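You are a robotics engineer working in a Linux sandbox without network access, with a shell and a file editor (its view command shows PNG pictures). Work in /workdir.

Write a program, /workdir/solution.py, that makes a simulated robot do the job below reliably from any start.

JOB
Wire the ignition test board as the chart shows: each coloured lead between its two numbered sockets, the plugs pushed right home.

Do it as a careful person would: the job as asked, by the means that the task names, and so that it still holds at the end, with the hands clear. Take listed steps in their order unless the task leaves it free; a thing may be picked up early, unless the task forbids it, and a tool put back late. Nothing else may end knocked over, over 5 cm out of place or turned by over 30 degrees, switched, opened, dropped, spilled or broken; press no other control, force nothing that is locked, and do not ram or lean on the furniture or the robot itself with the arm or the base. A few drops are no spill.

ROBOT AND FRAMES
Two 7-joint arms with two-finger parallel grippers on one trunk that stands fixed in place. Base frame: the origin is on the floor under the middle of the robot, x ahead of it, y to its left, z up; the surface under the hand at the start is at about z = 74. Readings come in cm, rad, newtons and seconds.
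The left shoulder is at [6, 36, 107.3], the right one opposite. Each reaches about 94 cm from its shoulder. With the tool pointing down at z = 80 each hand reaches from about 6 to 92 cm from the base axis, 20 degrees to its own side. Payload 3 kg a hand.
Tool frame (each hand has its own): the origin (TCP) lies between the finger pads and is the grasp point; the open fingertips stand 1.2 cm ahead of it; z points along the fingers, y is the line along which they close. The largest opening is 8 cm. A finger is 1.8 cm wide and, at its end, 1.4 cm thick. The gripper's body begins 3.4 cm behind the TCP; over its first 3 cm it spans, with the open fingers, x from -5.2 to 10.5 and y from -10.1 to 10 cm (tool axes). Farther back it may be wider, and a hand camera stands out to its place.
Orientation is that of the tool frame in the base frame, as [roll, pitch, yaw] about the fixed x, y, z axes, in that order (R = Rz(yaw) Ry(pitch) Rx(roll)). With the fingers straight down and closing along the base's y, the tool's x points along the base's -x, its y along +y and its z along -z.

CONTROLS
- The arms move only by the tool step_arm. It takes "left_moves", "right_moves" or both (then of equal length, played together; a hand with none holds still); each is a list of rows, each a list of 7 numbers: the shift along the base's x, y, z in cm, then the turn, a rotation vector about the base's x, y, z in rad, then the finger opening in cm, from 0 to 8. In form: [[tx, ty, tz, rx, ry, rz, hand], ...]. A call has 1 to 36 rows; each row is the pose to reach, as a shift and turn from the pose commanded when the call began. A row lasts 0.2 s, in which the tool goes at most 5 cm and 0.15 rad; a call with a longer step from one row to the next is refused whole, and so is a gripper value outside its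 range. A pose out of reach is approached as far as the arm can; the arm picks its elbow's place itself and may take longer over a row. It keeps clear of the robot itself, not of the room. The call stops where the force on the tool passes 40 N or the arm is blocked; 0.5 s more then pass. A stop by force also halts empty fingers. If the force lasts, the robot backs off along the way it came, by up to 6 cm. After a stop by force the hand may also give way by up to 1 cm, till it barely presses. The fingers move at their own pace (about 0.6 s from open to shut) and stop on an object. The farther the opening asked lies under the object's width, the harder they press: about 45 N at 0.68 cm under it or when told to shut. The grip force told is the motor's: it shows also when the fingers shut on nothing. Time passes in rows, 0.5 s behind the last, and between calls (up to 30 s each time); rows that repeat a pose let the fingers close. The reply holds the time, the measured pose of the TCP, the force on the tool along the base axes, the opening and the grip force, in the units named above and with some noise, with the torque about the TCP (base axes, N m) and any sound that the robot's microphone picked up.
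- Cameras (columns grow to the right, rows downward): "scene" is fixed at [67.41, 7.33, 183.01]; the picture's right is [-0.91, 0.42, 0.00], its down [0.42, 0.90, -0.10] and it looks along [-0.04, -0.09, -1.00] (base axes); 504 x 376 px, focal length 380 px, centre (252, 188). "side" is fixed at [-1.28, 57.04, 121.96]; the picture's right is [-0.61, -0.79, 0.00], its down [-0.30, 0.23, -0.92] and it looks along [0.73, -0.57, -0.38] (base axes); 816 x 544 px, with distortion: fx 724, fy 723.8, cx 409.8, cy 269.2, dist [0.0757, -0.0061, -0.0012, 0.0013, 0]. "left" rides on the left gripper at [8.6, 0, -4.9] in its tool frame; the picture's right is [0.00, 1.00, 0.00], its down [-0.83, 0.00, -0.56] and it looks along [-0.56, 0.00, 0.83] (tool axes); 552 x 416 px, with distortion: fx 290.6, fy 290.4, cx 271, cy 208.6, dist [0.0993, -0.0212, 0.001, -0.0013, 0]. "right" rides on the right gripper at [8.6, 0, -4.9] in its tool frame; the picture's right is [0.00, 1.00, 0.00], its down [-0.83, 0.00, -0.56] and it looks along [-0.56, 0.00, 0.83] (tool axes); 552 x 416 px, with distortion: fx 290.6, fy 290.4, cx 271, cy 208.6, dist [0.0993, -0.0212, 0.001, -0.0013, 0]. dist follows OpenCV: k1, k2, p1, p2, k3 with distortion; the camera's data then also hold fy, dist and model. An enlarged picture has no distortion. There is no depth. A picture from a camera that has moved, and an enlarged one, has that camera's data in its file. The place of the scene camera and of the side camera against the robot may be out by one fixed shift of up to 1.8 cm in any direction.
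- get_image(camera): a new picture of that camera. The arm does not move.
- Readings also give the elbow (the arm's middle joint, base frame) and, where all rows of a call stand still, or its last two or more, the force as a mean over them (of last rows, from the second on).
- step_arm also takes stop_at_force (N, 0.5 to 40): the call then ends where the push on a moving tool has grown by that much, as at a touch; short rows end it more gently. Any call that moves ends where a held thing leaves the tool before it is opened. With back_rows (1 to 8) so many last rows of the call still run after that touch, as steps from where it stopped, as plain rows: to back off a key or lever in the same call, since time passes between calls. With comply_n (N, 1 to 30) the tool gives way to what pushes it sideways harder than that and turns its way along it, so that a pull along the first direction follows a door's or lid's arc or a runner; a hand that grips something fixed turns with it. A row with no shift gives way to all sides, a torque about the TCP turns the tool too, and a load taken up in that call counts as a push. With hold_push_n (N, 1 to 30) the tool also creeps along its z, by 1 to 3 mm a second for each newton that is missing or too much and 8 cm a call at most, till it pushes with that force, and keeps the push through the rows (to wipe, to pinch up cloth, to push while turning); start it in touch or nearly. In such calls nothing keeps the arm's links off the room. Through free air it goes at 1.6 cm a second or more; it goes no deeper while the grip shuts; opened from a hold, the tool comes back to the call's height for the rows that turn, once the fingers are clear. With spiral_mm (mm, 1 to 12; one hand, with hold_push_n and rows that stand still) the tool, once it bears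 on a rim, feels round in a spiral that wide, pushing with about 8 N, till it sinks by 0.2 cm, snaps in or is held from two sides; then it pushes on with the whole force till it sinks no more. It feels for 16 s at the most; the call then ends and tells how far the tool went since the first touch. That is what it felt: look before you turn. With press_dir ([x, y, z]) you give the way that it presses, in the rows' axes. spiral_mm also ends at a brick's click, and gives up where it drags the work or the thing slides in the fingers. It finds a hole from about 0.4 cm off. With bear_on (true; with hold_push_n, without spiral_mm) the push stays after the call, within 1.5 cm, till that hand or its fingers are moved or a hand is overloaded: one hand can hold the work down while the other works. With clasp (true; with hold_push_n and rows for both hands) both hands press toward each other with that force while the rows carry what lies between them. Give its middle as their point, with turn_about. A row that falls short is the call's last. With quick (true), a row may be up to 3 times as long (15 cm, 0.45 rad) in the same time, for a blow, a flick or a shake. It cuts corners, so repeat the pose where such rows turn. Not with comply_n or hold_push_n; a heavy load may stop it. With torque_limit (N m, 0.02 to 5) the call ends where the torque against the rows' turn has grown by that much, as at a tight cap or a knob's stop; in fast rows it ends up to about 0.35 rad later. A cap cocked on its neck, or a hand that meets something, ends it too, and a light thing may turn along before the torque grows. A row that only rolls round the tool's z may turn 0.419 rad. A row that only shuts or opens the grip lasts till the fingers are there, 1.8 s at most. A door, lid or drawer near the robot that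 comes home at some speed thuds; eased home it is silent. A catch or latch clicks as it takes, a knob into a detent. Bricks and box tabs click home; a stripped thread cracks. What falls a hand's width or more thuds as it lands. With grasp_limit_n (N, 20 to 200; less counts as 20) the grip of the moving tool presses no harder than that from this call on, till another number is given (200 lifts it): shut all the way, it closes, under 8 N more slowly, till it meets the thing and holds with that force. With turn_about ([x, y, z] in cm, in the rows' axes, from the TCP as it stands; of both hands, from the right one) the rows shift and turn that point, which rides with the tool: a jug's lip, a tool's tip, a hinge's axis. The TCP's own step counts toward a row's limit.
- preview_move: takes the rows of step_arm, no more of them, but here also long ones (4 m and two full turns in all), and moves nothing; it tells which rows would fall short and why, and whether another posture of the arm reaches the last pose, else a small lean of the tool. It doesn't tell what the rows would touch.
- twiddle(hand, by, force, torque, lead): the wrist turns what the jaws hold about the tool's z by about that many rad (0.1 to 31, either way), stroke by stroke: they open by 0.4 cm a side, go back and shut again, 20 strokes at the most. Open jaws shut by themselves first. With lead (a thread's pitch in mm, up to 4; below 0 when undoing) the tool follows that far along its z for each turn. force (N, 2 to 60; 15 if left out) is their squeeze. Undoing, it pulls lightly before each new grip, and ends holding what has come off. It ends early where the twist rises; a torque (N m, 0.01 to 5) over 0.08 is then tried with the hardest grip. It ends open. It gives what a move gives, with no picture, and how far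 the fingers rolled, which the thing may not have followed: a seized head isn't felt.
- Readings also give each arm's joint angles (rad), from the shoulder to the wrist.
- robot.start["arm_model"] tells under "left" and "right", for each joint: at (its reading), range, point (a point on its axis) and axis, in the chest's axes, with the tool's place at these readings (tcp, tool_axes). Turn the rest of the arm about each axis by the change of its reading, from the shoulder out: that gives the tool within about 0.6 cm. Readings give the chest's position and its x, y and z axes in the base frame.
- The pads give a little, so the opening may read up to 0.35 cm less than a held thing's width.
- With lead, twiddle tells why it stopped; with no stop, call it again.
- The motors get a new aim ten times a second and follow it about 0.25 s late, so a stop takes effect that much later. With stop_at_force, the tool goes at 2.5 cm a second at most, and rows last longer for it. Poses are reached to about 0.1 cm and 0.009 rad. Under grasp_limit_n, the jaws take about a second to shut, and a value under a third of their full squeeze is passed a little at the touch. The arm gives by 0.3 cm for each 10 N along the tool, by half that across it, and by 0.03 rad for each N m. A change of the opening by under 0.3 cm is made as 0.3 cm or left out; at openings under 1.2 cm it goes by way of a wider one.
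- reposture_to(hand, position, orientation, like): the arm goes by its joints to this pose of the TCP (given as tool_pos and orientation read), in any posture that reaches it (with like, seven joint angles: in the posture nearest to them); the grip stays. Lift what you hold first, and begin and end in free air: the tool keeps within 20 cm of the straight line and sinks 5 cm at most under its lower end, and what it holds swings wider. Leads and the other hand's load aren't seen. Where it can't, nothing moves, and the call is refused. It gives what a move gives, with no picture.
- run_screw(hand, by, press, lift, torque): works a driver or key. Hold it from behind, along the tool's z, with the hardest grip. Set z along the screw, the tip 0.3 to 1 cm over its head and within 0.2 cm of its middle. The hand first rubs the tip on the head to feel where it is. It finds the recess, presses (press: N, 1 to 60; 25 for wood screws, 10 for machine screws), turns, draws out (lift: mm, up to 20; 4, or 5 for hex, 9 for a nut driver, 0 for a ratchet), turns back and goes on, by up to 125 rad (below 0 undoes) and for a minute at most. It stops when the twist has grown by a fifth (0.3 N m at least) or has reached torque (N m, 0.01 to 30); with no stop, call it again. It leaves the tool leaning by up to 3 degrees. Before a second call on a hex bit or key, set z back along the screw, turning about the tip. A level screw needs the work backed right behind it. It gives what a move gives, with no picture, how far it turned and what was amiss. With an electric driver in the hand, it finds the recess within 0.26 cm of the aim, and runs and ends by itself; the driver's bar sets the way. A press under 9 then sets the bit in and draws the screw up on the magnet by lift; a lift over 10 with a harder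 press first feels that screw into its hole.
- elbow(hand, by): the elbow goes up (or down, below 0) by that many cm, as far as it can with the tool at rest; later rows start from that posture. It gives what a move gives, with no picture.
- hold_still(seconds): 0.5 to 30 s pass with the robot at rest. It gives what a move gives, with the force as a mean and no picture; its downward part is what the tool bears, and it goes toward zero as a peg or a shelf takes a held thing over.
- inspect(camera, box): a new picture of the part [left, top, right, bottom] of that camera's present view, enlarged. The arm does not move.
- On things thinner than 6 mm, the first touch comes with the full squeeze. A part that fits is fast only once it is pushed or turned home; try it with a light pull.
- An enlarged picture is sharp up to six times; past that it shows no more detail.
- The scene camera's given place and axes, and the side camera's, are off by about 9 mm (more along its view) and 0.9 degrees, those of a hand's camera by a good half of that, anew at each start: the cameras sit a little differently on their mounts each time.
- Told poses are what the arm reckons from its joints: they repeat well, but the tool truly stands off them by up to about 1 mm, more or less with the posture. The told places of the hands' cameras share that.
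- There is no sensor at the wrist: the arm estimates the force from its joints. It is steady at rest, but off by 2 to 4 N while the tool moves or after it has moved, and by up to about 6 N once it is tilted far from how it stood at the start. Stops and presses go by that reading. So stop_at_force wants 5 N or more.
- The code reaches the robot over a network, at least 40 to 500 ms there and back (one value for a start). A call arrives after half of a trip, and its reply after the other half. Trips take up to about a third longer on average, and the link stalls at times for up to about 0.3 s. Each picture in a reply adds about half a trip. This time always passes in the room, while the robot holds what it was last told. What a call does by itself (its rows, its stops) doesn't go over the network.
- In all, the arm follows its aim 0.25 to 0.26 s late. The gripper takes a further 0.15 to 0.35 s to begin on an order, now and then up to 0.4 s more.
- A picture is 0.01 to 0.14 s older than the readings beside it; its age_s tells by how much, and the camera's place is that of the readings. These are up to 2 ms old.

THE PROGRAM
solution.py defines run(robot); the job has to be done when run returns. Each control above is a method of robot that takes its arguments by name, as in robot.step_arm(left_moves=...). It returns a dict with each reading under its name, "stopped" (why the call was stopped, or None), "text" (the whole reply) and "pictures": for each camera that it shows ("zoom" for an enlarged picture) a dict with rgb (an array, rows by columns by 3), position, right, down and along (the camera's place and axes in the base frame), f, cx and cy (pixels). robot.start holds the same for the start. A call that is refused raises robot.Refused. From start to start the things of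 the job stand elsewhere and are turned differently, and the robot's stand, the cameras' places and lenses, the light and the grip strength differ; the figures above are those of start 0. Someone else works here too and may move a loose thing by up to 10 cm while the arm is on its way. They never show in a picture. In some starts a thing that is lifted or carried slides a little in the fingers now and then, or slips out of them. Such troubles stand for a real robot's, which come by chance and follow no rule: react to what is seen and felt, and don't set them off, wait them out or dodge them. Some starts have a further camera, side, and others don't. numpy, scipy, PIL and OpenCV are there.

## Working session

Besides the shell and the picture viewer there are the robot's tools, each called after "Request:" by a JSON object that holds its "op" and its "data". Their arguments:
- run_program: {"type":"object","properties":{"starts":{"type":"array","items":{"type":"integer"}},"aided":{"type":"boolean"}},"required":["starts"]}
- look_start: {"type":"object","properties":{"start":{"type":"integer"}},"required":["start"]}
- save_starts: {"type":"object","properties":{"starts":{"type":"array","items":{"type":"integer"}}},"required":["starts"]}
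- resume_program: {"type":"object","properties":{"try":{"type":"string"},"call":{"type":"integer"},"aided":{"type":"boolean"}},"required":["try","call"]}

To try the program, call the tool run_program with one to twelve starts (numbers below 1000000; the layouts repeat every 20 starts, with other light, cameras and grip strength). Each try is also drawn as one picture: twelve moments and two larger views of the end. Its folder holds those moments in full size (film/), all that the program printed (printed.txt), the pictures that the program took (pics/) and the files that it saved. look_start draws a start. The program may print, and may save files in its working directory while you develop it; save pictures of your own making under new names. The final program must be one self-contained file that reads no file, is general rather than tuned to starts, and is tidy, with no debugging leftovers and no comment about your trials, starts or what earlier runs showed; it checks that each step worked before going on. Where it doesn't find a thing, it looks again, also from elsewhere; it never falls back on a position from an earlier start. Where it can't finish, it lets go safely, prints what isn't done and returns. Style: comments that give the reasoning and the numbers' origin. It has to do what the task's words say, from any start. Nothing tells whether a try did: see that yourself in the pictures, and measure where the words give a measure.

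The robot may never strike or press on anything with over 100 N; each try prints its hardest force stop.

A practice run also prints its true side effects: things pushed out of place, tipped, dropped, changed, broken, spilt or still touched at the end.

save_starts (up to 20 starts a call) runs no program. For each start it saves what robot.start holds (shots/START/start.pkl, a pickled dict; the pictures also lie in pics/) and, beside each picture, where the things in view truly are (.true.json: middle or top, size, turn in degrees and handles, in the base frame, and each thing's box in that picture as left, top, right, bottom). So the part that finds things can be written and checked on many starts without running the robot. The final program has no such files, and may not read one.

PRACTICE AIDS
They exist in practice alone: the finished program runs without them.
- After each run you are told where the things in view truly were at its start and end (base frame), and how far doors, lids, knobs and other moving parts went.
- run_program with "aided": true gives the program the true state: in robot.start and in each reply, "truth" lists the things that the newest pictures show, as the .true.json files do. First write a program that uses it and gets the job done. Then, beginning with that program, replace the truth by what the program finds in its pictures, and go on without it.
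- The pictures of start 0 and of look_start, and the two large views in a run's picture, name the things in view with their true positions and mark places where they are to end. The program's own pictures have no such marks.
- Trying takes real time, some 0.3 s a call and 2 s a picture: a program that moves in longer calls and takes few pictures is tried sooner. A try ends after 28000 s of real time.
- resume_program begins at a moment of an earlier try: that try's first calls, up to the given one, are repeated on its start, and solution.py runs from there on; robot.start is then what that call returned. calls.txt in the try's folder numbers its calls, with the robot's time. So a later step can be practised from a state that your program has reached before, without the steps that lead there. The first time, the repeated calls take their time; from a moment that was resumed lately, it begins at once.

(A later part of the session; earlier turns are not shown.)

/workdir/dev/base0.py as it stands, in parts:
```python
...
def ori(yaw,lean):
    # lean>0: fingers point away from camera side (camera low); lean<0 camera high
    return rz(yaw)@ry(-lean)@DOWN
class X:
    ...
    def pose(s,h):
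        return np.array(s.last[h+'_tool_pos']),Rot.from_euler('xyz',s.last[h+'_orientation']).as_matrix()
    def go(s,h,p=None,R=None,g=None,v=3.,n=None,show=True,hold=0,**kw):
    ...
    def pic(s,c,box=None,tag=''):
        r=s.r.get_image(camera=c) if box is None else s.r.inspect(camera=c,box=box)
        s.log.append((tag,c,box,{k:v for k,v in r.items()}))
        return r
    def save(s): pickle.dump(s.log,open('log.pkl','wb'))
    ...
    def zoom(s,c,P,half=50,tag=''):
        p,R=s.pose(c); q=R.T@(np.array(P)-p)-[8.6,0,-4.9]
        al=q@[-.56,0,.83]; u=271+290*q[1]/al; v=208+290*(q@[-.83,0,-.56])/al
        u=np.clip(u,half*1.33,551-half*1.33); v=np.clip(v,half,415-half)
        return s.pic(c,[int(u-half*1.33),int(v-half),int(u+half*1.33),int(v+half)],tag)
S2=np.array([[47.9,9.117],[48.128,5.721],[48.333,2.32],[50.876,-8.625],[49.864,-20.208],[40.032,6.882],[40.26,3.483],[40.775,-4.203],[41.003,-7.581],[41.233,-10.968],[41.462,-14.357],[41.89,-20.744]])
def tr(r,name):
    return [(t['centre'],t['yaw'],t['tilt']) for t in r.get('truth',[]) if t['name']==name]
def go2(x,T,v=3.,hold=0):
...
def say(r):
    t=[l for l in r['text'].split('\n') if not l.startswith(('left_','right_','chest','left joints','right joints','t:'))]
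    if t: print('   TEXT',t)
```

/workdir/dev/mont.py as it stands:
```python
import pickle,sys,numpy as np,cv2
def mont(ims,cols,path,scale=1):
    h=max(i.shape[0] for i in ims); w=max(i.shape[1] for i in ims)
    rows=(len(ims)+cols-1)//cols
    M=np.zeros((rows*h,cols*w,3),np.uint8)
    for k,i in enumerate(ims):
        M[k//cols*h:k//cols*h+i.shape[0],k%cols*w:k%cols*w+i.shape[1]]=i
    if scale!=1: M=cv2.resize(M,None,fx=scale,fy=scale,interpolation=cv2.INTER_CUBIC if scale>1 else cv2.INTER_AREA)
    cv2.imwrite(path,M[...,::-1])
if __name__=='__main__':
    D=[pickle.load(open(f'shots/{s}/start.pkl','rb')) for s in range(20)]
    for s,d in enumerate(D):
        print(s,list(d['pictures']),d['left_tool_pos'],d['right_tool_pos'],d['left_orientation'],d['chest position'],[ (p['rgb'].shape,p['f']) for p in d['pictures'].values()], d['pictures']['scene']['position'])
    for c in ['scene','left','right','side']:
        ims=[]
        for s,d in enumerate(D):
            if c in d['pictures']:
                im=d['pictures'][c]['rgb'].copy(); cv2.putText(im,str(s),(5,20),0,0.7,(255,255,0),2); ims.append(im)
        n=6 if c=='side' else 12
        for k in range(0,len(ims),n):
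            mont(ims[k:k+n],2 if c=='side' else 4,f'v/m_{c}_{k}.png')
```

Request:
{"op": "run_program", "data": {"starts": [2,22], "aided": true}}

```text
start 2: the program ran to its end; ended at 48 s after 33 calls; force stops 0; side effects: none; picture: runs/006_start2/film.png
truly, at the start (base frame, cm): red lead middle [44.7, 30.4, 74.3]; red plug middle [42.8, 18.7, 74.6], turned -177.0 degrees; red plug middle [48.0, 19.1, 74.6], turned 4.0 degrees; blue lead middle [58.8, 31.4, 74.3]; blue plug middle [54.2, 20.5, 74.6], turned 170.0 degrees; blue plug middle [59.3, 19.6, 74.6], turned 170.0 degrees; white lead middle [70.7, 30.4, 74.2]; white plug middle [64.5, 20.7, 74.6], turned 153.0 degrees; white plug middle [69.2, 18.3, 74.6], turned -27.0 degrees; yellow lead middle [40.1, -47.3, 74.3]; yellow plug middle [41.5, -35.6, 74.6], turned 160.0 degrees; yellow plug middle [46.4, -37.3, 74.6], turned -19.0 degrees; green lead middle [51.9, -43.5, 74.3]; green plug middle [51.2, -31.7, 74.6], turned 171.0 degrees; green plug middle [56.3, -32.5, 74.6], turned -9.0 degrees; black lead middle [64.1, -47.5, 74.3]
truly, at the end (base frame, cm): red lead middle [40.5, 14.7, 77.8]; red plug middle [47.8, 9.2, 79.2], turned -90.0 degrees; red plug middle [50.8, 16.9, 74.6], turned 71.0 degrees; blue lead middle [58.8, 31.4, 74.3]; blue plug middle [54.2, 20.5, 74.6], turned 170.0 degrees; blue plug middle [59.3, 19.6, 74.6], turned 170.0 degrees; white lead middle [70.7, 30.4, 74.2]; white plug middle [64.5, 20.7, 74.6], turned 153.0 degrees; white plug middle [69.2, 18.3, 74.6], turned -27.0 degrees; yellow lead middle [40.1, -47.3, 74.3]; yellow plug middle [41.5, -35.6, 74.6], turned 160.0 degrees; yellow plug middle [46.4, -37.3, 74.6], turned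 -19.0 degrees; green lead middle [51.9, -43.5, 74.3]; green plug middle [51.2, -31.7, 74.6], turned 171.0 degrees; green plug middle [56.3, -32.5, 74.6], turned -9.0 degrees; black lead middle [64.1, -47.5, 74.3]
 1.604, 1.367, 0.442] stop None []
left -> [45.   12.85 95.03] got [44.97, 12.83, 94.98] rot err [-0.002 -0.    -0.001] F [-0.1, 0.4, 1.4] w 2.18 0.1 q [0.127, 0.115, -0.009, 2.592, 1.606, 1.365, 0.44] stop None []
[([45.0, 12.3, 95.0], 160.0, 90), ([50.2, 17.5, 74.6], 60.0, 90)]
left -> [44.97 12.83 94.98] got [44.98, 12.84, 95.0] rot err [-0.    -0.     0.002] F [0.2, 0.3, 1.8] w 1.12 30.1 q [0.126, 0.115, -0.009, 2.592, 1.606, 1.365, 0.44] stop None []
right -> [45.    9.54 95.02] got [45.0, 9.54, 95.03] rot err [ 0.     0.    -0.002] F [-2.1, 0.2, -1.7] w 2.52 0.1 q [0.45, 0.372, 0.161, 2.307, 2.096, 1.269, 0.368] stop None []
right -> [45.  0. 95.] got [44.97, 0.03, 94.97] rot err [-0.002  0.    -0.   ] F [-2.0, 0.6, -2.2] w 2.52 0.0 q [0.328, 0.276, 0.077, 2.468, 1.936, 1.398, 0.363] stop None []
[([44.9, 12.2, 95.0], 158.0, 90), ([50.2, 17.5, 74.6], 60.0, 90)]
right -> [ 50.48 -12.3   91.29] got [49.91, -11.32, 91.59] rot err [ 0.01  -0.241  0.11 ] F [-2.5, 1.3, -0.3] w 2.52 0.0 q [-0.667, 0.848, 1.19, 1.946, 2.84, -0.569, 1.726] stop None []
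left -> [47.9   9.08 85.85] got [47.88, 9.14, 85.84] rot err [ 0.003 -0.001 -0.003] F [1.3, -1.3, 0.7] w 1.12 30.1 q [1.395, 0.363, -0.768, 2.334, 0.176, 0.658, 2.068] stop None []
left -> [47.9   9.08 81.55] got [47.9, 9.1, 81.49] rot err [ 0.003 -0.001 -0.003] F [0.7, -1.9, 1.1] w 1.12 30.1 q [1.461, 0.541, -0.803, 2.309, 0.44, 0.606, 1.897] stop None []
[([47.9, 9.1, 80.9], -91.0, 0), ([50.5, 17.0, 74.6], 65.0, 90)]
left -> [47.9   9.08 79.25] got [47.87, 9.14, 79.72] rot err [0.001 0.006 0.001] F [0.8, 0.2, 2.5] w 1.12 29.2 q [1.419, 0.579, -0.752, 2.297, 0.478, 0.583, 1.876] stop stopped in row 10 (left hand): the force on the tool changed by as much as was asked; the commanded pose now lies on the row's line, as far along as the tool got []
   TEXT ['heard: snap', "stopped in row 10 (left hand): the force on the tool changed by as much as was asked; the commanded pose now lies on the row's line, as far along as the tool got"]
tip at [-0.04851559  0.06189938 -1.12684742]
left -> [47.87  9.14 79.72] got [47.91, 9.09, 79.72] rot err [-0.005 -0.006  0.001] F [0.4, -1.3, 0.9] w 2.24 0.1 q [1.417, 0.578, -0.749, 2.299, 0.482, 0.572, 1.874] stop None []
left -> [47.95  7.04 91.53] got [48.0, 6.97, 91.51] rot err [-0.002 -0.001 -0.   ] F [1.4, -0.9, -0.1] w 2.24 0.1 q [1.878, 0.529, -1.257, 2.257, 0.483, 0.878, 1.869] stop None []
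[([47.8, 9.2, 79.2], -90.0, 1), ([50.8, 16.9, 74.6], 71.0, 90)]
1798189498.6985633

start 22: the program ran to its end; ended at 31 s after 21 calls; force stops 0; side effects: tb red a is still touched; picture: runs/006_start22/film.png
truly, at the start (base frame, cm): red lead middle [44.7, 30.4, 74.3]; red plug middle [42.8, 18.7, 74.6], turned -177.0 degrees; red plug middle [48.0, 19.1, 74.6], turned 4.0 degrees; blue lead middle [58.8, 31.4, 74.3]; blue plug middle [54.2, 20.5, 74.6], turned 170.0 degrees; blue plug middle [59.3, 19.6, 74.6], turned 170.0 degrees; white lead middle [70.7, 30.3, 74.2]; white plug middle [64.5, 20.7, 74.6], turned 153.0 degrees; white plug middle [69.2, 18.3, 74.6], turned -27.0 degrees; yellow lead middle [40.1, -47.3, 74.3]; yellow plug middle [41.5, -35.6, 74.6], turned 160.0 degrees; yellow plug middle [46.4, -37.3, 74.6], turned -19.0 degrees; green lead middle [51.9, -43.5, 74.3]; green plug middle [51.2, -31.7, 74.6], turned 171.0 degrees; green plug middle [56.3, -32.6, 74.6], turned -9.0 degrees; black lead middle [64.1, -47.5, 74.3]
truly, at the end (base frame, cm): red lead middle [46.2, 32.0, 80.4]; red plug middle [41.9, 26.8, 83.8], turned -96.0 degrees; red plug middle [48.5, 19.2, 74.6], turned 2.0 degrees; blue lead middle [58.8, 31.4, 74.3]; blue plug middle [54.2, 20.5, 74.6], turned 170.0 degrees; blue plug middle [59.3, 19.6, 74.6], turned 170.0 degrees; white lead middle [70.7, 30.3, 74.2]; white plug middle [64.5, 20.7, 74.6], turned 153.0 degrees; white plug middle [69.2, 18.3, 74.6], turned -27.0 degrees; yellow lead middle [40.1, -47.3, 74.3]; yellow plug middle [41.5, -35.6, 74.6], turned 160.0 degrees; yellow plug middle [46.4, -37.3, 74.6], turned -19.0 degrees; green lead middle [51.9, -43.5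, 74.3]; green plug middle [51.2, -31.7, 74.6], turned 171.0 degrees; green plug middle [56.3, -32.6, 74.6], turned -9.0 degrees; black lead middle [64.1, -47.5, 74.3]
75.54] rot err [-0.007 -0.003  0.001] F [0.4, -1.6, -0.7] w 1.05 42.9 q [0.241, 0.426, -0.003, 2.548, 1.7, 0.754, 0.232] stop None []
tip [ 1.32642027 -0.01514867  2.66229816] [ 0.70596333 -0.00132923  0.70824714]
left -> [42.75 19.27 81.54] got [42.72, 19.2, 81.5] rot err [-0.     0.    -0.002] F [0.9, 0.1, -3.1] w 1.05 42.9 q [0.246, 0.22, -0.003, 2.637, 1.578, 0.744, 0.405] stop None []
left -> [41.98 26.66 81.96] got [42.0, 26.78, 82.04] rot err [ 0.002 -0.003  0.005] F [2.3, 0.9, 0.0] w 1.05 42.9 q [1.756, 0.565, -1.18, 2.658, 0.063, 0.579, 2.07] stop None []
left -> [41.98 26.66 77.46] got [42.01, 26.56, 77.41] rot err [-0.004  0.003  0.001] F [1.7, 2.0, 0.7] w 1.05 42.8 q [1.625, 0.712, -0.979, 2.615, 0.286, 0.492, 1.955] stop None []
left -> [42.01 26.56 77.41] got [42.01, 26.57, 77.42] rot err [0. 0. 0.] F [1.7, 2.1, 0.6] w 1.08 22.7 q [1.627, 0.712, -0.981, 2.615, 0.284, 0.492, 1.955] stop None []
left -> [41.98 26.66 76.46] got [41.94, 26.65, 76.87] rot err [-0.004  0.003  0.001] F [1.8, 1.2, 0.6] w 1.08 22.4 q [1.663, 0.782, -0.981, 2.602, 0.435, 0.506, 1.854] stop stopped in row 5 (left hand): the force on the tool changed by as much as was asked; the commanded pose now lies on the row's line, as far along as the tool got []
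left -> [42.   26.4  76.64] got [42.04, 26.49, 76.84] rot err [ 0.009 -0.006 -0.003] F [-0.8, 5.3, 8.6] w 1.08 22.6 q [1.721, 0.852, -1.002, 2.587, 0.546, 0.538, 1.784] stop None []
[([42.0, 27.3, 76.2], -94.0, 13), ([48.5, 19.2, 74.6], 2.0, 90)]
left -> [42.   26.03 76.64] got [42.02, 25.99, 76.81] rot err [ 0.005  0.001 -0.002] F [1.4, 4.9, 13.6] w 1.08 22.8 q [1.721, 0.85, -1.0, 2.576, 0.545, 0.553, 1.789] stop None []
[([42.0, 26.9, 76.2], -95.0, 4), ([48.5, 19.2, 74.6], 2.0, 90)]
left -> [42.   25.91 76.72] got [42.03, 25.87, 76.78] rot err [-0.003  0.001  0.   ] F [0.3, 3.0, 12.9] w 1.08 21.4 q [1.625, 0.724, -0.958, 2.62, 0.614, 0.447, 1.679] stop None []
[([42.0, 26.8, 76.2], -95.0, 1), ([48.5, 19.2, 74.6], 2.0, 90)]
left -> [42.   25.92 76.83] got [42.02, 25.89, 76.75] rot err [-0.004 -0.     0.002] F [0.6, 2.3, 12.6] w 1.11 21.8 q [1.443, 0.567, -0.85, 2.662, 0.716, 0.323, 1.51] stop None []
[([42.0, 26.8, 76.2], -96.0, 2), ([48.5, 19.2, 74.6], 2.0, 90)]
left -> [42.02 25.89 84.75] got [41.88, 25.89, 84.39] rot err [ 0.    -0.001 -0.002] F [1.6, 0.2, -1.8] w 1.11 20.9 q [1.927, 0.473, -1.398, 2.733, 0.511, 0.513, 1.62] stop None []
[([41.8, 26.8, 83.8], -96.0, 2), ([48.5, 19.2, 74.6], 2.0, 90)]
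1798189429.938131
```

```bash
cd /workdir; for r in runs/006* runs/007*; do echo $r; cut -c1-230 $r/printed.txt; done
```

```text
runs/006_start2
1798189340.3685546
vise True
right -> [ 40. -30. 105.] got [39.99, -29.99, 104.89] rot err [ 0.001 -0.002 -0.   ] F [1.3, 0.4, -0.8] w 7.99 0.0 q [0.134, -0.621, 0.038, 2.719, 0.028, 1.042, 0.152] stop None []
left [42.77 19.25 90.  ] [42.7, 19.26, 90.02] [0.176, -0.072, 0.054, 2.724, 1.356, 0.773, 0.703] [11.81, 34.51, 139.4]
right [ 45 -15  95] [45.01, -15.07, 95.14] [0.162, 0.215, -0.155, 2.569, 1.59, 1.597, 0.36] [20.69, -34.91, 136.41]
left -> [42.77 19.25 76.2 ] got [42.78, 19.24, 76.17] rot err [ 0.003 -0.006 -0.004] F [2.3, -0.4, 0.2] w 3.06 0.1 q [0.171, 0.405, 0.066, 2.555, 1.677, 0.723, 0.246] stop None []
left -> [42.77 19.25 75.55] got [42.78, 19.25, 75.58] rot err [ 0.001  0.008 -0.004] F [-0.7, -1.0, 0.8] w 3.06 0.0 q [0.171, 0.426, 0.065, 2.545, 1.672, 0.724, 0.251] stop None []
left -> [42.78 19.25 75.58] got [42.77, 19.25, 75.59] rot err [-0.    -0.     0.008] F [0.3, -0.4, 1.6] w 1.05 29.9 q [0.171, 0.424, 0.066, 2.546, 1.684, 0.721, 0.25] stop None []
tip [1.28401336 0.00805411 2.67878144] [0.70804619 0.00422987 0.70615345]
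left [45.01 12.8  95.99] [45.06, 12.81, 95.96] [0.234, -0.126, 0.129, 2.611, 1.244, 0.789, 0.946] [9.8, 34.0, 139.72]
right [45.  5. 95.] [44.97, 5.1, 94.93] [0.405, 0.323, 0.115, 2.391, 2.028, 1.335, 0.365] [22.01, -28.09, 134.72]
right -> [45.    9.55 95.  ] got [45.02, 9.54, 95.04] rot err [-0.     0.    -0.003] F [-2.5, -1.4, -2.9] w 2.48 0.1 q [0.452, 0.368, 0.161, 2.311, 2.105, 1.265, 0.365] stop None []
right -> [45.    9.55 95.  ] got [45.03, 9.52, 95.07] rot err [-0.    -0.    -0.006] F [-2.4, -1.4, -2.8] w 2.48 0.1 q [0.452, 0.368, 0.161, 2.313, 2.107, 1.265, 0.365] stop None []
right -> [45.03  9.52 95.07] got [45.01, 9.54, 95.03] rot err [ 0.   -0.    0.01] F [-2.5, -0.7, -2.3] w 0.41 30.4 q [0.45, 0.372, 0.161, 2.307, 2.096, 1.269, 0.368] stop None []
[([45.0, 12.3, 95.0], 170.0, 90), ([49.0, 18.5, 74.6], 24.0, 90)]
left -> [45.02 12.81 96.  ] got [45.03, 12.81, 96.0] rot err [0. 0. 0.] F [0.6, -0.3, -0.2] w 2.18 0.0 q [0.234, -0.127, 0.129, 2.611, 1.244, 0.789, 0.946] stop None []
left -> [45.   12.85 95.03] got [45.07, 12.87, 95.07] rot err [-0.003 -0.001  0.001] F [0.0, 0.4, 2.0] w 2.18 0.1 q [0.126, 0.113, -0.01, 2.592, 1.604, 1.367, 0.442] stop None []
left -> [45.   12.85 95.03] got [44.97, 12.83, 94.98] rot err [-0.002 -0.    -0.001] F [-0.1, 0.4, 1.4] w 2.18 0.1 q [0.127, 0.115, -0.009, 2.592, 1.606, 1.365, 0.44] stop None []
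[([45.0, 12.3, 95.0], 160.0, 90), ([50.2, 17.5, 74.6], 60.0, 90)]
left -> [44.97 12.83 94.98] got [44.98, 12.84, 95.0] rot err [-0.    -0.     0.002] F [0.2, 0.3, 1.8] w 1.12 30.1 q [0.126, 0.115, -0.009, 2.592, 1.606, 1.365, 0.44] stop None []
right -> [45.    9.54 95.02] got [45.0, 9.54, 95.03] rot err [ 0.     0.    -0.002] F [-2.1, 0.2, -1.7] w 2.52 0.1 q [0.45, 0.372, 0.161, 2.307, 2.096, 1.269, 0.368] stop None []
right -> [45.  0. 95.] got [44.97, 0.03, 94.97] rot err [-0.002  0.    -0.   ] F [-2.0, 0.6, -2.2] w 2.52 0.0 q [0.328, 0.276, 0.077, 2.468, 1.936, 1.398, 0.363] stop None []
[([44.9, 12.2, 95.0], 158.0, 90), ([50.2, 17.5, 74.6], 60.0, 90)]
right -> [ 50.48 -12.3   91.29] got [49.91, -11.32, 91.59] rot err [ 0.01  -0.241  0.11 ] F [-2.5, 1.3, -0.3] w 2.52 0.0 q [-0.667, 0.848, 1.19, 1.946, 2.84, -0.569, 1.726] stop None []
left -> [47.9   9.08 85.85] got [47.88, 9.14, 85.84] rot err [ 0.003 -0.001 -0.003] F [1.3, -1.3, 0.7] w 1.12 30.1 q [1.395, 0.363, -0.768, 2.334, 0.176, 0.658, 2.068] stop None []
left -> [47.9   9.08 81.55] got [47.9, 9.1, 81.49] rot err [ 0.003 -0.001 -0.003] F [0.7, -1.9, 1.1] w 1.12 30.1 q [1.461, 0.541, -0.803, 2.309, 0.44, 0.606, 1.897] stop None []
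[([47.9, 9.1, 80.9], -91.0, 0), ([50.5, 17.0, 74.6], 65.0, 90)]
left -> [47.9   9.08 79.25] got [47.87, 9.14, 79.72] rot err [0.001 0.006 0.001] F [0.8, 0.2, 2.5] w 1.12 29.2 q [1.419, 0.579, -0.752, 2.297, 0.478, 0.583, 1.876] stop stopped in row 10 (left hand): the force on the tool changed 
   TEXT ['heard: snap', "stopped in row 10 (left hand): the force on the tool changed by as much as was asked; the commanded pose now lies on the row's line, as far along as the tool got"]
tip at [-0.04851559  0.06189938 -1.12684742]
left -> [47.87  9.14 79.72] got [47.91, 9.09, 79.72] rot err [-0.005 -0.006  0.001] F [0.4, -1.3, 0.9] w 2.24 0.1 q [1.417, 0.578, -0.749, 2.299, 0.482, 0.572, 1.874] stop None []
left -> [47.95  7.04 91.53] got [48.0, 6.97, 91.51] rot err [-0.002 -0.001 -0.   ] F [1.4, -0.9, -0.1] w 2.24 0.1 q [1.878, 0.529, -1.257, 2.257, 0.483, 0.878, 1.869] stop None []
[([47.8, 9.2, 79.2], -90.0, 1), ([50.8, 16.9, 74.6], 71.0, 90)]
1798189498.6985633
runs/006_start22
1798189343.7527144
vise False
right -> [ 40. -30. 105.] got [39.99, -30.06, 105.0] rot err [-0.    -0.002 -0.   ] F [-2.0, -2.7, 0.4] w 8.01 0.0 q [0.11, -0.621, 0.059, 2.717, 0.042, 1.045, 0.14] stop None []
left [42.77 19.25 90.  ] [42.7, 19.27, 89.98] [0.257, -0.07, -0.026, 2.724, 1.353, 0.766, 0.707] [11.88, 34.7, 139.4]
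right [ 45 -15  95] [44.98, -14.91, 94.97] [1.203, -0.209, -0.846, 2.653, 0.981, 0.599, -2.049] [11.28, -39.39, 139.3]
left -> [42.77 19.25 76.2 ] got [42.87, 19.24, 76.24] rot err [ 0.003 -0.001 -0.002] F [-0.5, -0.6, 0.5] w 3.06 0.0 q [0.246, 0.403, -0.005, 2.555, 1.682, 0.745, 0.26] stop None []
left -> [42.77 19.25 75.55] got [42.79, 19.23, 75.54] rot err [ 0.005 -0.001 -0.002] F [-0.1, -1.4, 0.2] w 3.06 0.1 q [0.244, 0.424, -0.003, 2.546, 1.696, 0.745, 0.241] stop None []
left -> [42.79 19.23 75.54] got [42.75, 19.27, 75.54] rot err [-0.007 -0.003  0.001] F [0.4, -1.6, -0.7] w 1.05 42.9 q [0.241, 0.426, -0.003, 2.548, 1.7, 0.754, 0.232] stop None []
tip [ 1.32642027 -0.01514867  2.66229816] [ 0.70596333 -0.00132923  0.70824714]
left -> [42.75 19.27 81.54] got [42.72, 19.2, 81.5] rot err [-0.     0.    -0.002] F [0.9, 0.1, -3.1] w 1.05 42.9 q [0.246, 0.22, -0.003, 2.637, 1.578, 0.744, 0.405] stop None []
left -> [41.98 26.66 81.96] got [42.0, 26.78, 82.04] rot err [ 0.002 -0.003  0.005] F [2.3, 0.9, 0.0] w 1.05 42.9 q [1.756, 0.565, -1.18, 2.658, 0.063, 0.579, 2.07] stop None []
left -> [41.98 26.66 77.46] got [42.01, 26.56, 77.41] rot err [-0.004  0.003  0.001] F [1.7, 2.0, 0.7] w 1.05 42.8 q [1.625, 0.712, -0.979, 2.615, 0.286, 0.492, 1.955] stop None []
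left -> [42.01 26.56 77.41] got [42.01, 26.57, 77.42] rot err [0. 0. 0.] F [1.7, 2.1, 0.6] w 1.08 22.7 q [1.627, 0.712, -0.981, 2.615, 0.284, 0.492, 1.955] stop None []
left -> [41.98 26.66 76.46] got [41.94, 26.65, 76.87] rot err [-0.004  0.003  0.001] F [1.8, 1.2, 0.6] w 1.08 22.4 q [1.663, 0.782, -0.981, 2.602, 0.435, 0.506, 1.854] stop stopped in row 5 (left hand): the force on the tool chang
left -> [42.   26.4  76.64] got [42.04, 26.49, 76.84] rot err [ 0.009 -0.006 -0.003] F [-0.8, 5.3, 8.6] w 1.08 22.6 q [1.721, 0.852, -1.002, 2.587, 0.546, 0.538, 1.784] stop None []
[([42.0, 27.3, 76.2], -94.0, 13), ([48.5, 19.2, 74.6], 2.0, 90)]
left -> [42.   26.03 76.64] got [42.02, 25.99, 76.81] rot err [ 0.005  0.001 -0.002] F [1.4, 4.9, 13.6] w 1.08 22.8 q [1.721, 0.85, -1.0, 2.576, 0.545, 0.553, 1.789] stop None []
[([42.0, 26.9, 76.2], -95.0, 4), ([48.5, 19.2, 74.6], 2.0, 90)]
left -> [42.   25.91 76.72] got [42.03, 25.87, 76.78] rot err [-0.003  0.001  0.   ] F [0.3, 3.0, 12.9] w 1.08 21.4 q [1.625, 0.724, -0.958, 2.62, 0.614, 0.447, 1.679] stop None []
[([42.0, 26.8, 76.2], -95.0, 1), ([48.5, 19.2, 74.6], 2.0, 90)]
left -> [42.   25.92 76.83] got [42.02, 25.89, 76.75] rot err [-0.004 -0.     0.002] F [0.6, 2.3, 12.6] w 1.11 21.8 q [1.443, 0.567, -0.85, 2.662, 0.716, 0.323, 1.51] stop None []
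[([42.0, 26.8, 76.2], -96.0, 2), ([48.5, 19.2, 74.6], 2.0, 90)]
left -> [42.02 25.89 84.75] got [41.88, 25.89, 84.39] rot err [ 0.    -0.001 -0.002] F [1.6, 0.2, -1.8] w 1.11 20.9 q [1.927, 0.473, -1.398, 2.733, 0.511, 0.513, 1.62] stop None []
[([41.8, 26.8, 83.8], -96.0, 2), ([48.5, 19.2, 74.6], 2.0, 90)]
1798189429.938131
runs/007*cut: 'runs/007*/printed.txt': No such file or directory
```

```bash
cd /workdir; R=runs/006_start2; P=$R/pics; cat > dev/m.py <<'E'
import sys,cv2,numpy as np
sys.path.insert(0,'dev')
from mont import mont
# usage: m.py out cols width files...
ims=[]; W=int(sys.argv[3])
for f in sys.argv[4:]:
    im=cv2.imread(f)[...,::-1].copy(); s=W/im.shape[1]; im=cv2.resize(im,None,fx=s,fy=s,interpolation=cv2.INTER_AREA if s<1 else cv2.INTER_CUBIC); cv2.putText(im,f.split('/')[-1][:-4],(3,12),0,0.45,(255,255,0),1); ims.append(im)
mont(ims,int(sys.argv[2]),sys.argv[1])
E
python3 dev/m.py v/a.png 4 480 $(ls $P/*.png | sed -n '5,20p')
```

```text
(no output)
```

View /workdir/v/a.png

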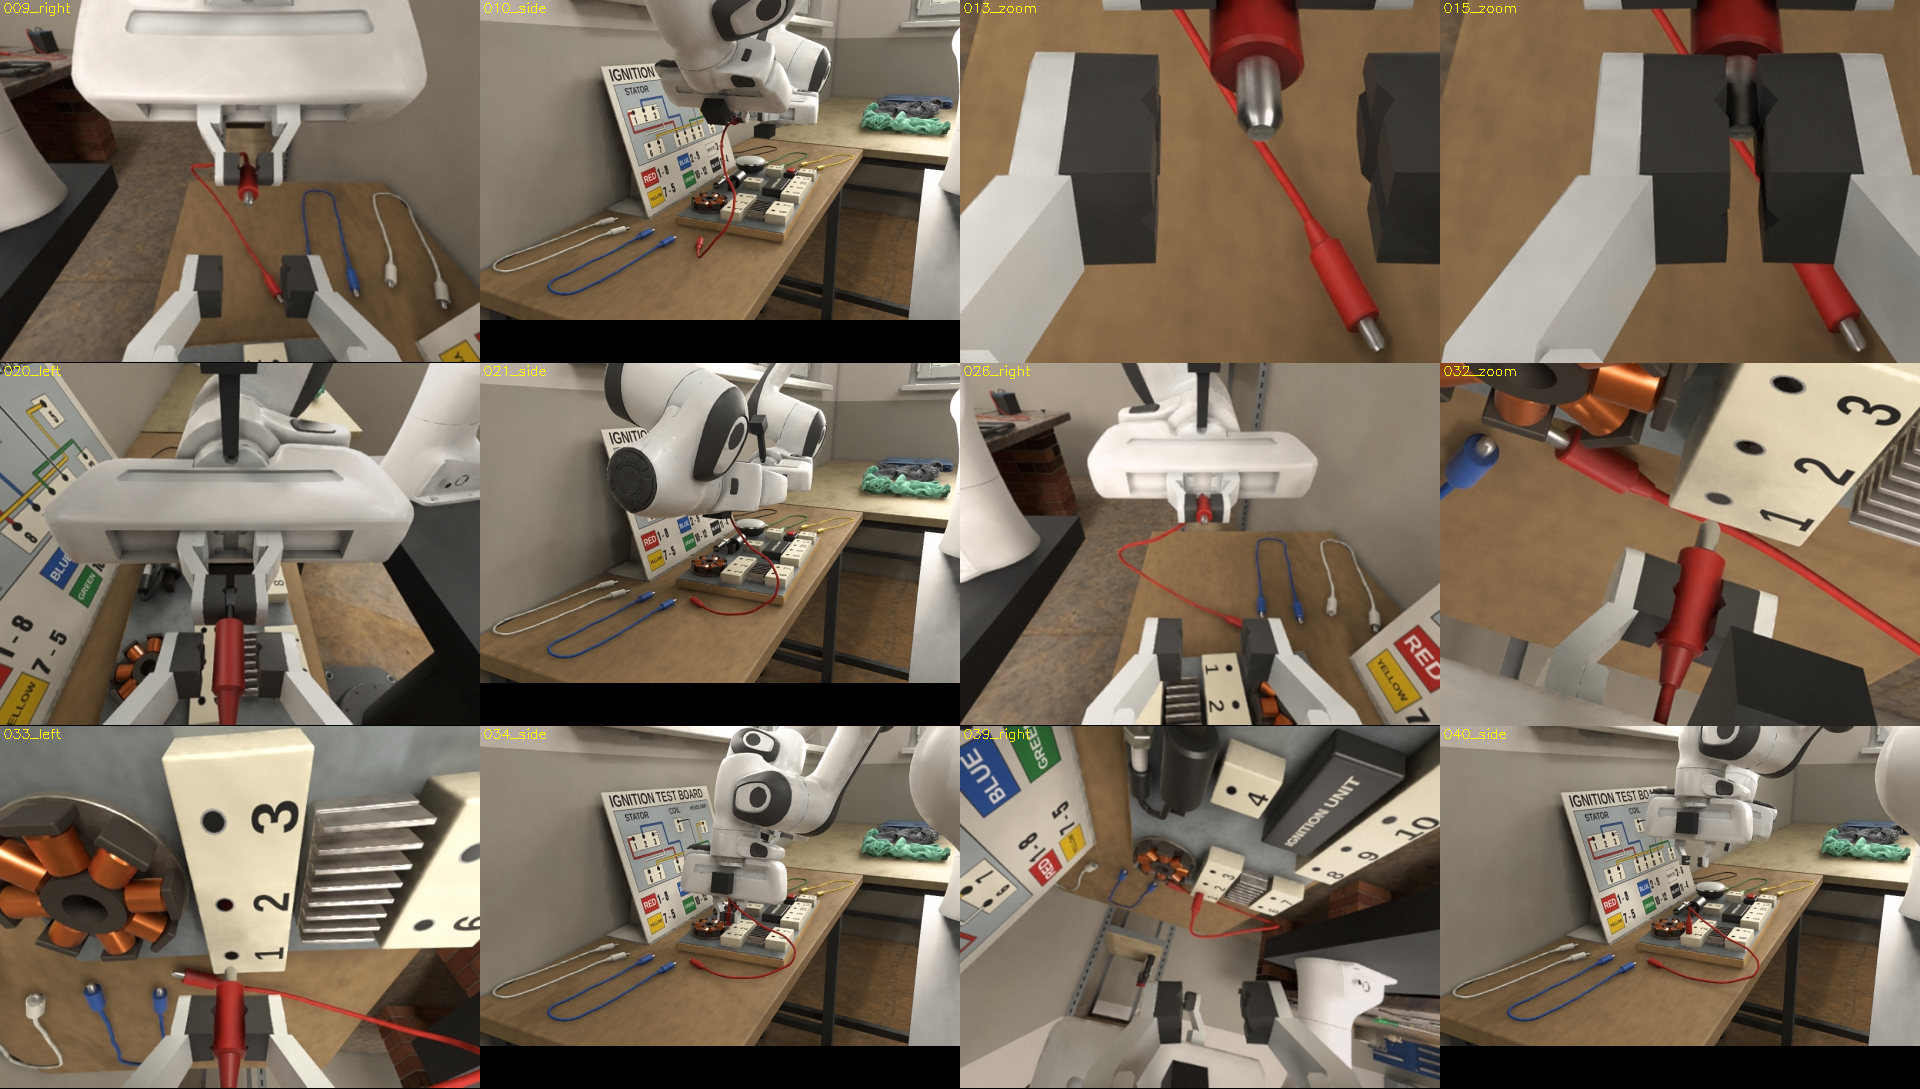

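```bash
cd /workdir; cat dev/base0.py > solution.py; cat >> solution.py <<'E'
def run(robot):
    x=X(robot); var=int(os.getcwd().split('start')[-1])//20
    import builtins
    _go=x.go
    x.go=lambda *a,**k:_go(*a,show=False,**k)
    x.go('right',[40,-30,105])
    if var>=3:
        U=np.array([62.3,-55.4,74.]); R=ori(-15,0)
        x.go('right',U+[-5,0,22],R,g=3); x.pic('right')
        x.go('right',U+[0,0,3],R); x.pic('right')
        x.go('right',U+[0,0,.7],R,n=8,stop_at_force=6); p,_=x.pose('right'); print('touch',p)
        x.go('right',p+[0,0,.03],R,g=0,hold=2); print(x.last['right_width'])
        R2=ori(0,0)
        if var==3:
            x.go('right',U+[0,0,4],R,v=1.5); x.go('right',U+[-12,4,4],R2,v=1.5); x.pic('side'); x.go('right',U+[-12,4,1.5],R2,v=1.5)
        if var==4:
            x.go('right',U+[0,3,10],R,v=1.5); x.go('right',U+[-12,8,10],R2,v=1.5); x.pic('side'); x.go('right',U+[-12,4,1.5],R2,v=1.5)
        if var==5:
            x.go('right',U+[-3,10,23],R,v=1.5); x.go('right',U+[-12,22,23],R2,v=1.5); x.pic('side'); x.go('right',U+[-12,4,1.5],R2,v=1.5)
        x.go('right',g=3,hold=1); x.go('right',[50,-42,100],ori(0,-25),g=8); x.pic('right'); x.save(); return
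    c=np.array([42.8,18.7,74.6]); a=np.array([np.sin(np.radians(3.5)),-np.cos(np.radians(3.5)),0])
    R=ori(93.5,0); g=c-0.2*a
    R=ori(80,0)
    go2(x,{'left':([*g[:2],90],R,3),'right':([45,-15,95],ori(-90,-90),2.5)})
    x.go('left',[*g[:2],76.2],R,v=2)
    x.go('left',[*g[:2],75.3],R)
    x.go('left',g=0,hold=1); print(x.last['left_width'])
    p,R1=x.pose('left'); tip=np.array([2.45,0,p[2]-74.6]); 
    x.go('left',p+[0,0,8])
    V=np.array([45,17,95.]); RA=ori(90,-45); RB=ori(-90,-90); ax=RA[:,0]
    pin=V-ax*.3
    # B's pad corner on the pin
    cor=np.array([-.55,0,.85]); print('axis',ax,'cornerdir',RB@cor)
    go2(x,{'left':(V-RA@tip,RA,None),'right':(V+[0,-6,2],RB,None)},v=2)
    print(tr(x.pic('right'),'red plug'),V)
    say(x.go('right',V-ax*.35-RB@cor,RB,v=1)); x.go('right',V-ax*.35-RB@cor,RB)
    x.zoom('right',V,60)
    x.go('right',g=0,hold=1); print(x.last['right_width'])
    x.go('left',g=2.2,hold=1); x.pic('left')
    tipB=RB.T@(V-x.pose('right')[0]); RB=ori(-90,-45)
    RA=ori(90,-80); tip=np.array([np.sin(np.radians(10)),0,np.cos(np.radians(10))])*2.65+[0,0,.2]
    go2(x,{'left':(V-RA@tip,RA,None),'right':(V-RB@tipB,RB,None)})
    x.go('left',V-RA@tip,RA)
    print(tr(x.pic('left'),'red plug')); x.pic('side')
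    x.go('left',g=0,hold=1); print(x.last['left_width'])
    x.go('right',g=2.5,hold=1)
    say(x.go('right',V+[0,-10,6],RB))
    print(tr(x.pic('right'),'red plug'))
    x.go('right',[45,-25,100],ori(0,0))
    R2=ori(45,10); S=np.r_[S2[0],77.9]
    x.go('left',S+[0,0,5]-R2@tip,R2,v=1.5)
    def rep(r,t):
        p,R1=x.pose('left'); print(t,'tip',np.round(p+R1@tip-S,2),r['left_contact_force'],'snap' in r['text'],(r['stopped'] or '')[:150],tr(x.pic('left'),'red plug')[:1])
    def pull():
        p,R1=x.pose('left')
        for k in range(1,8):
            r=x.go('left',p+[0,0,.25*k],R1,hold=1); print('  pull',round(r['left_tool_pos'][2]-p[2],2),r['left_contact_force'][2],end='')
        say(r); print()
    for off in [[(.4,0),(.3,0),(.2,0),(.1,0)],[(0,.35),(0,.25),(0,.15)],[(.3,.2)]][var]:
        o=np.r_[off,0]
        x.go('left',S+o+[0,0,.5]-R2@tip,R2,v=1.5); x.go('left',S+o+[0,0,.3]-R2@tip,R2,v=1.5)
        if var==2:
            r=x.go('left',n=5,hold_push_n=20,spiral_mm=5,press_dir=[0,0,-1]); say(r); print(r['t'])
        else: r=x.go('left',S+o+[0,0,-1.6]-R2@tip,R2,n=8,stop_at_force=20)
        rep(r,off)
        if 'snap' in r['text']: pull()
    x.save()
E
```

```text
(no output)
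```

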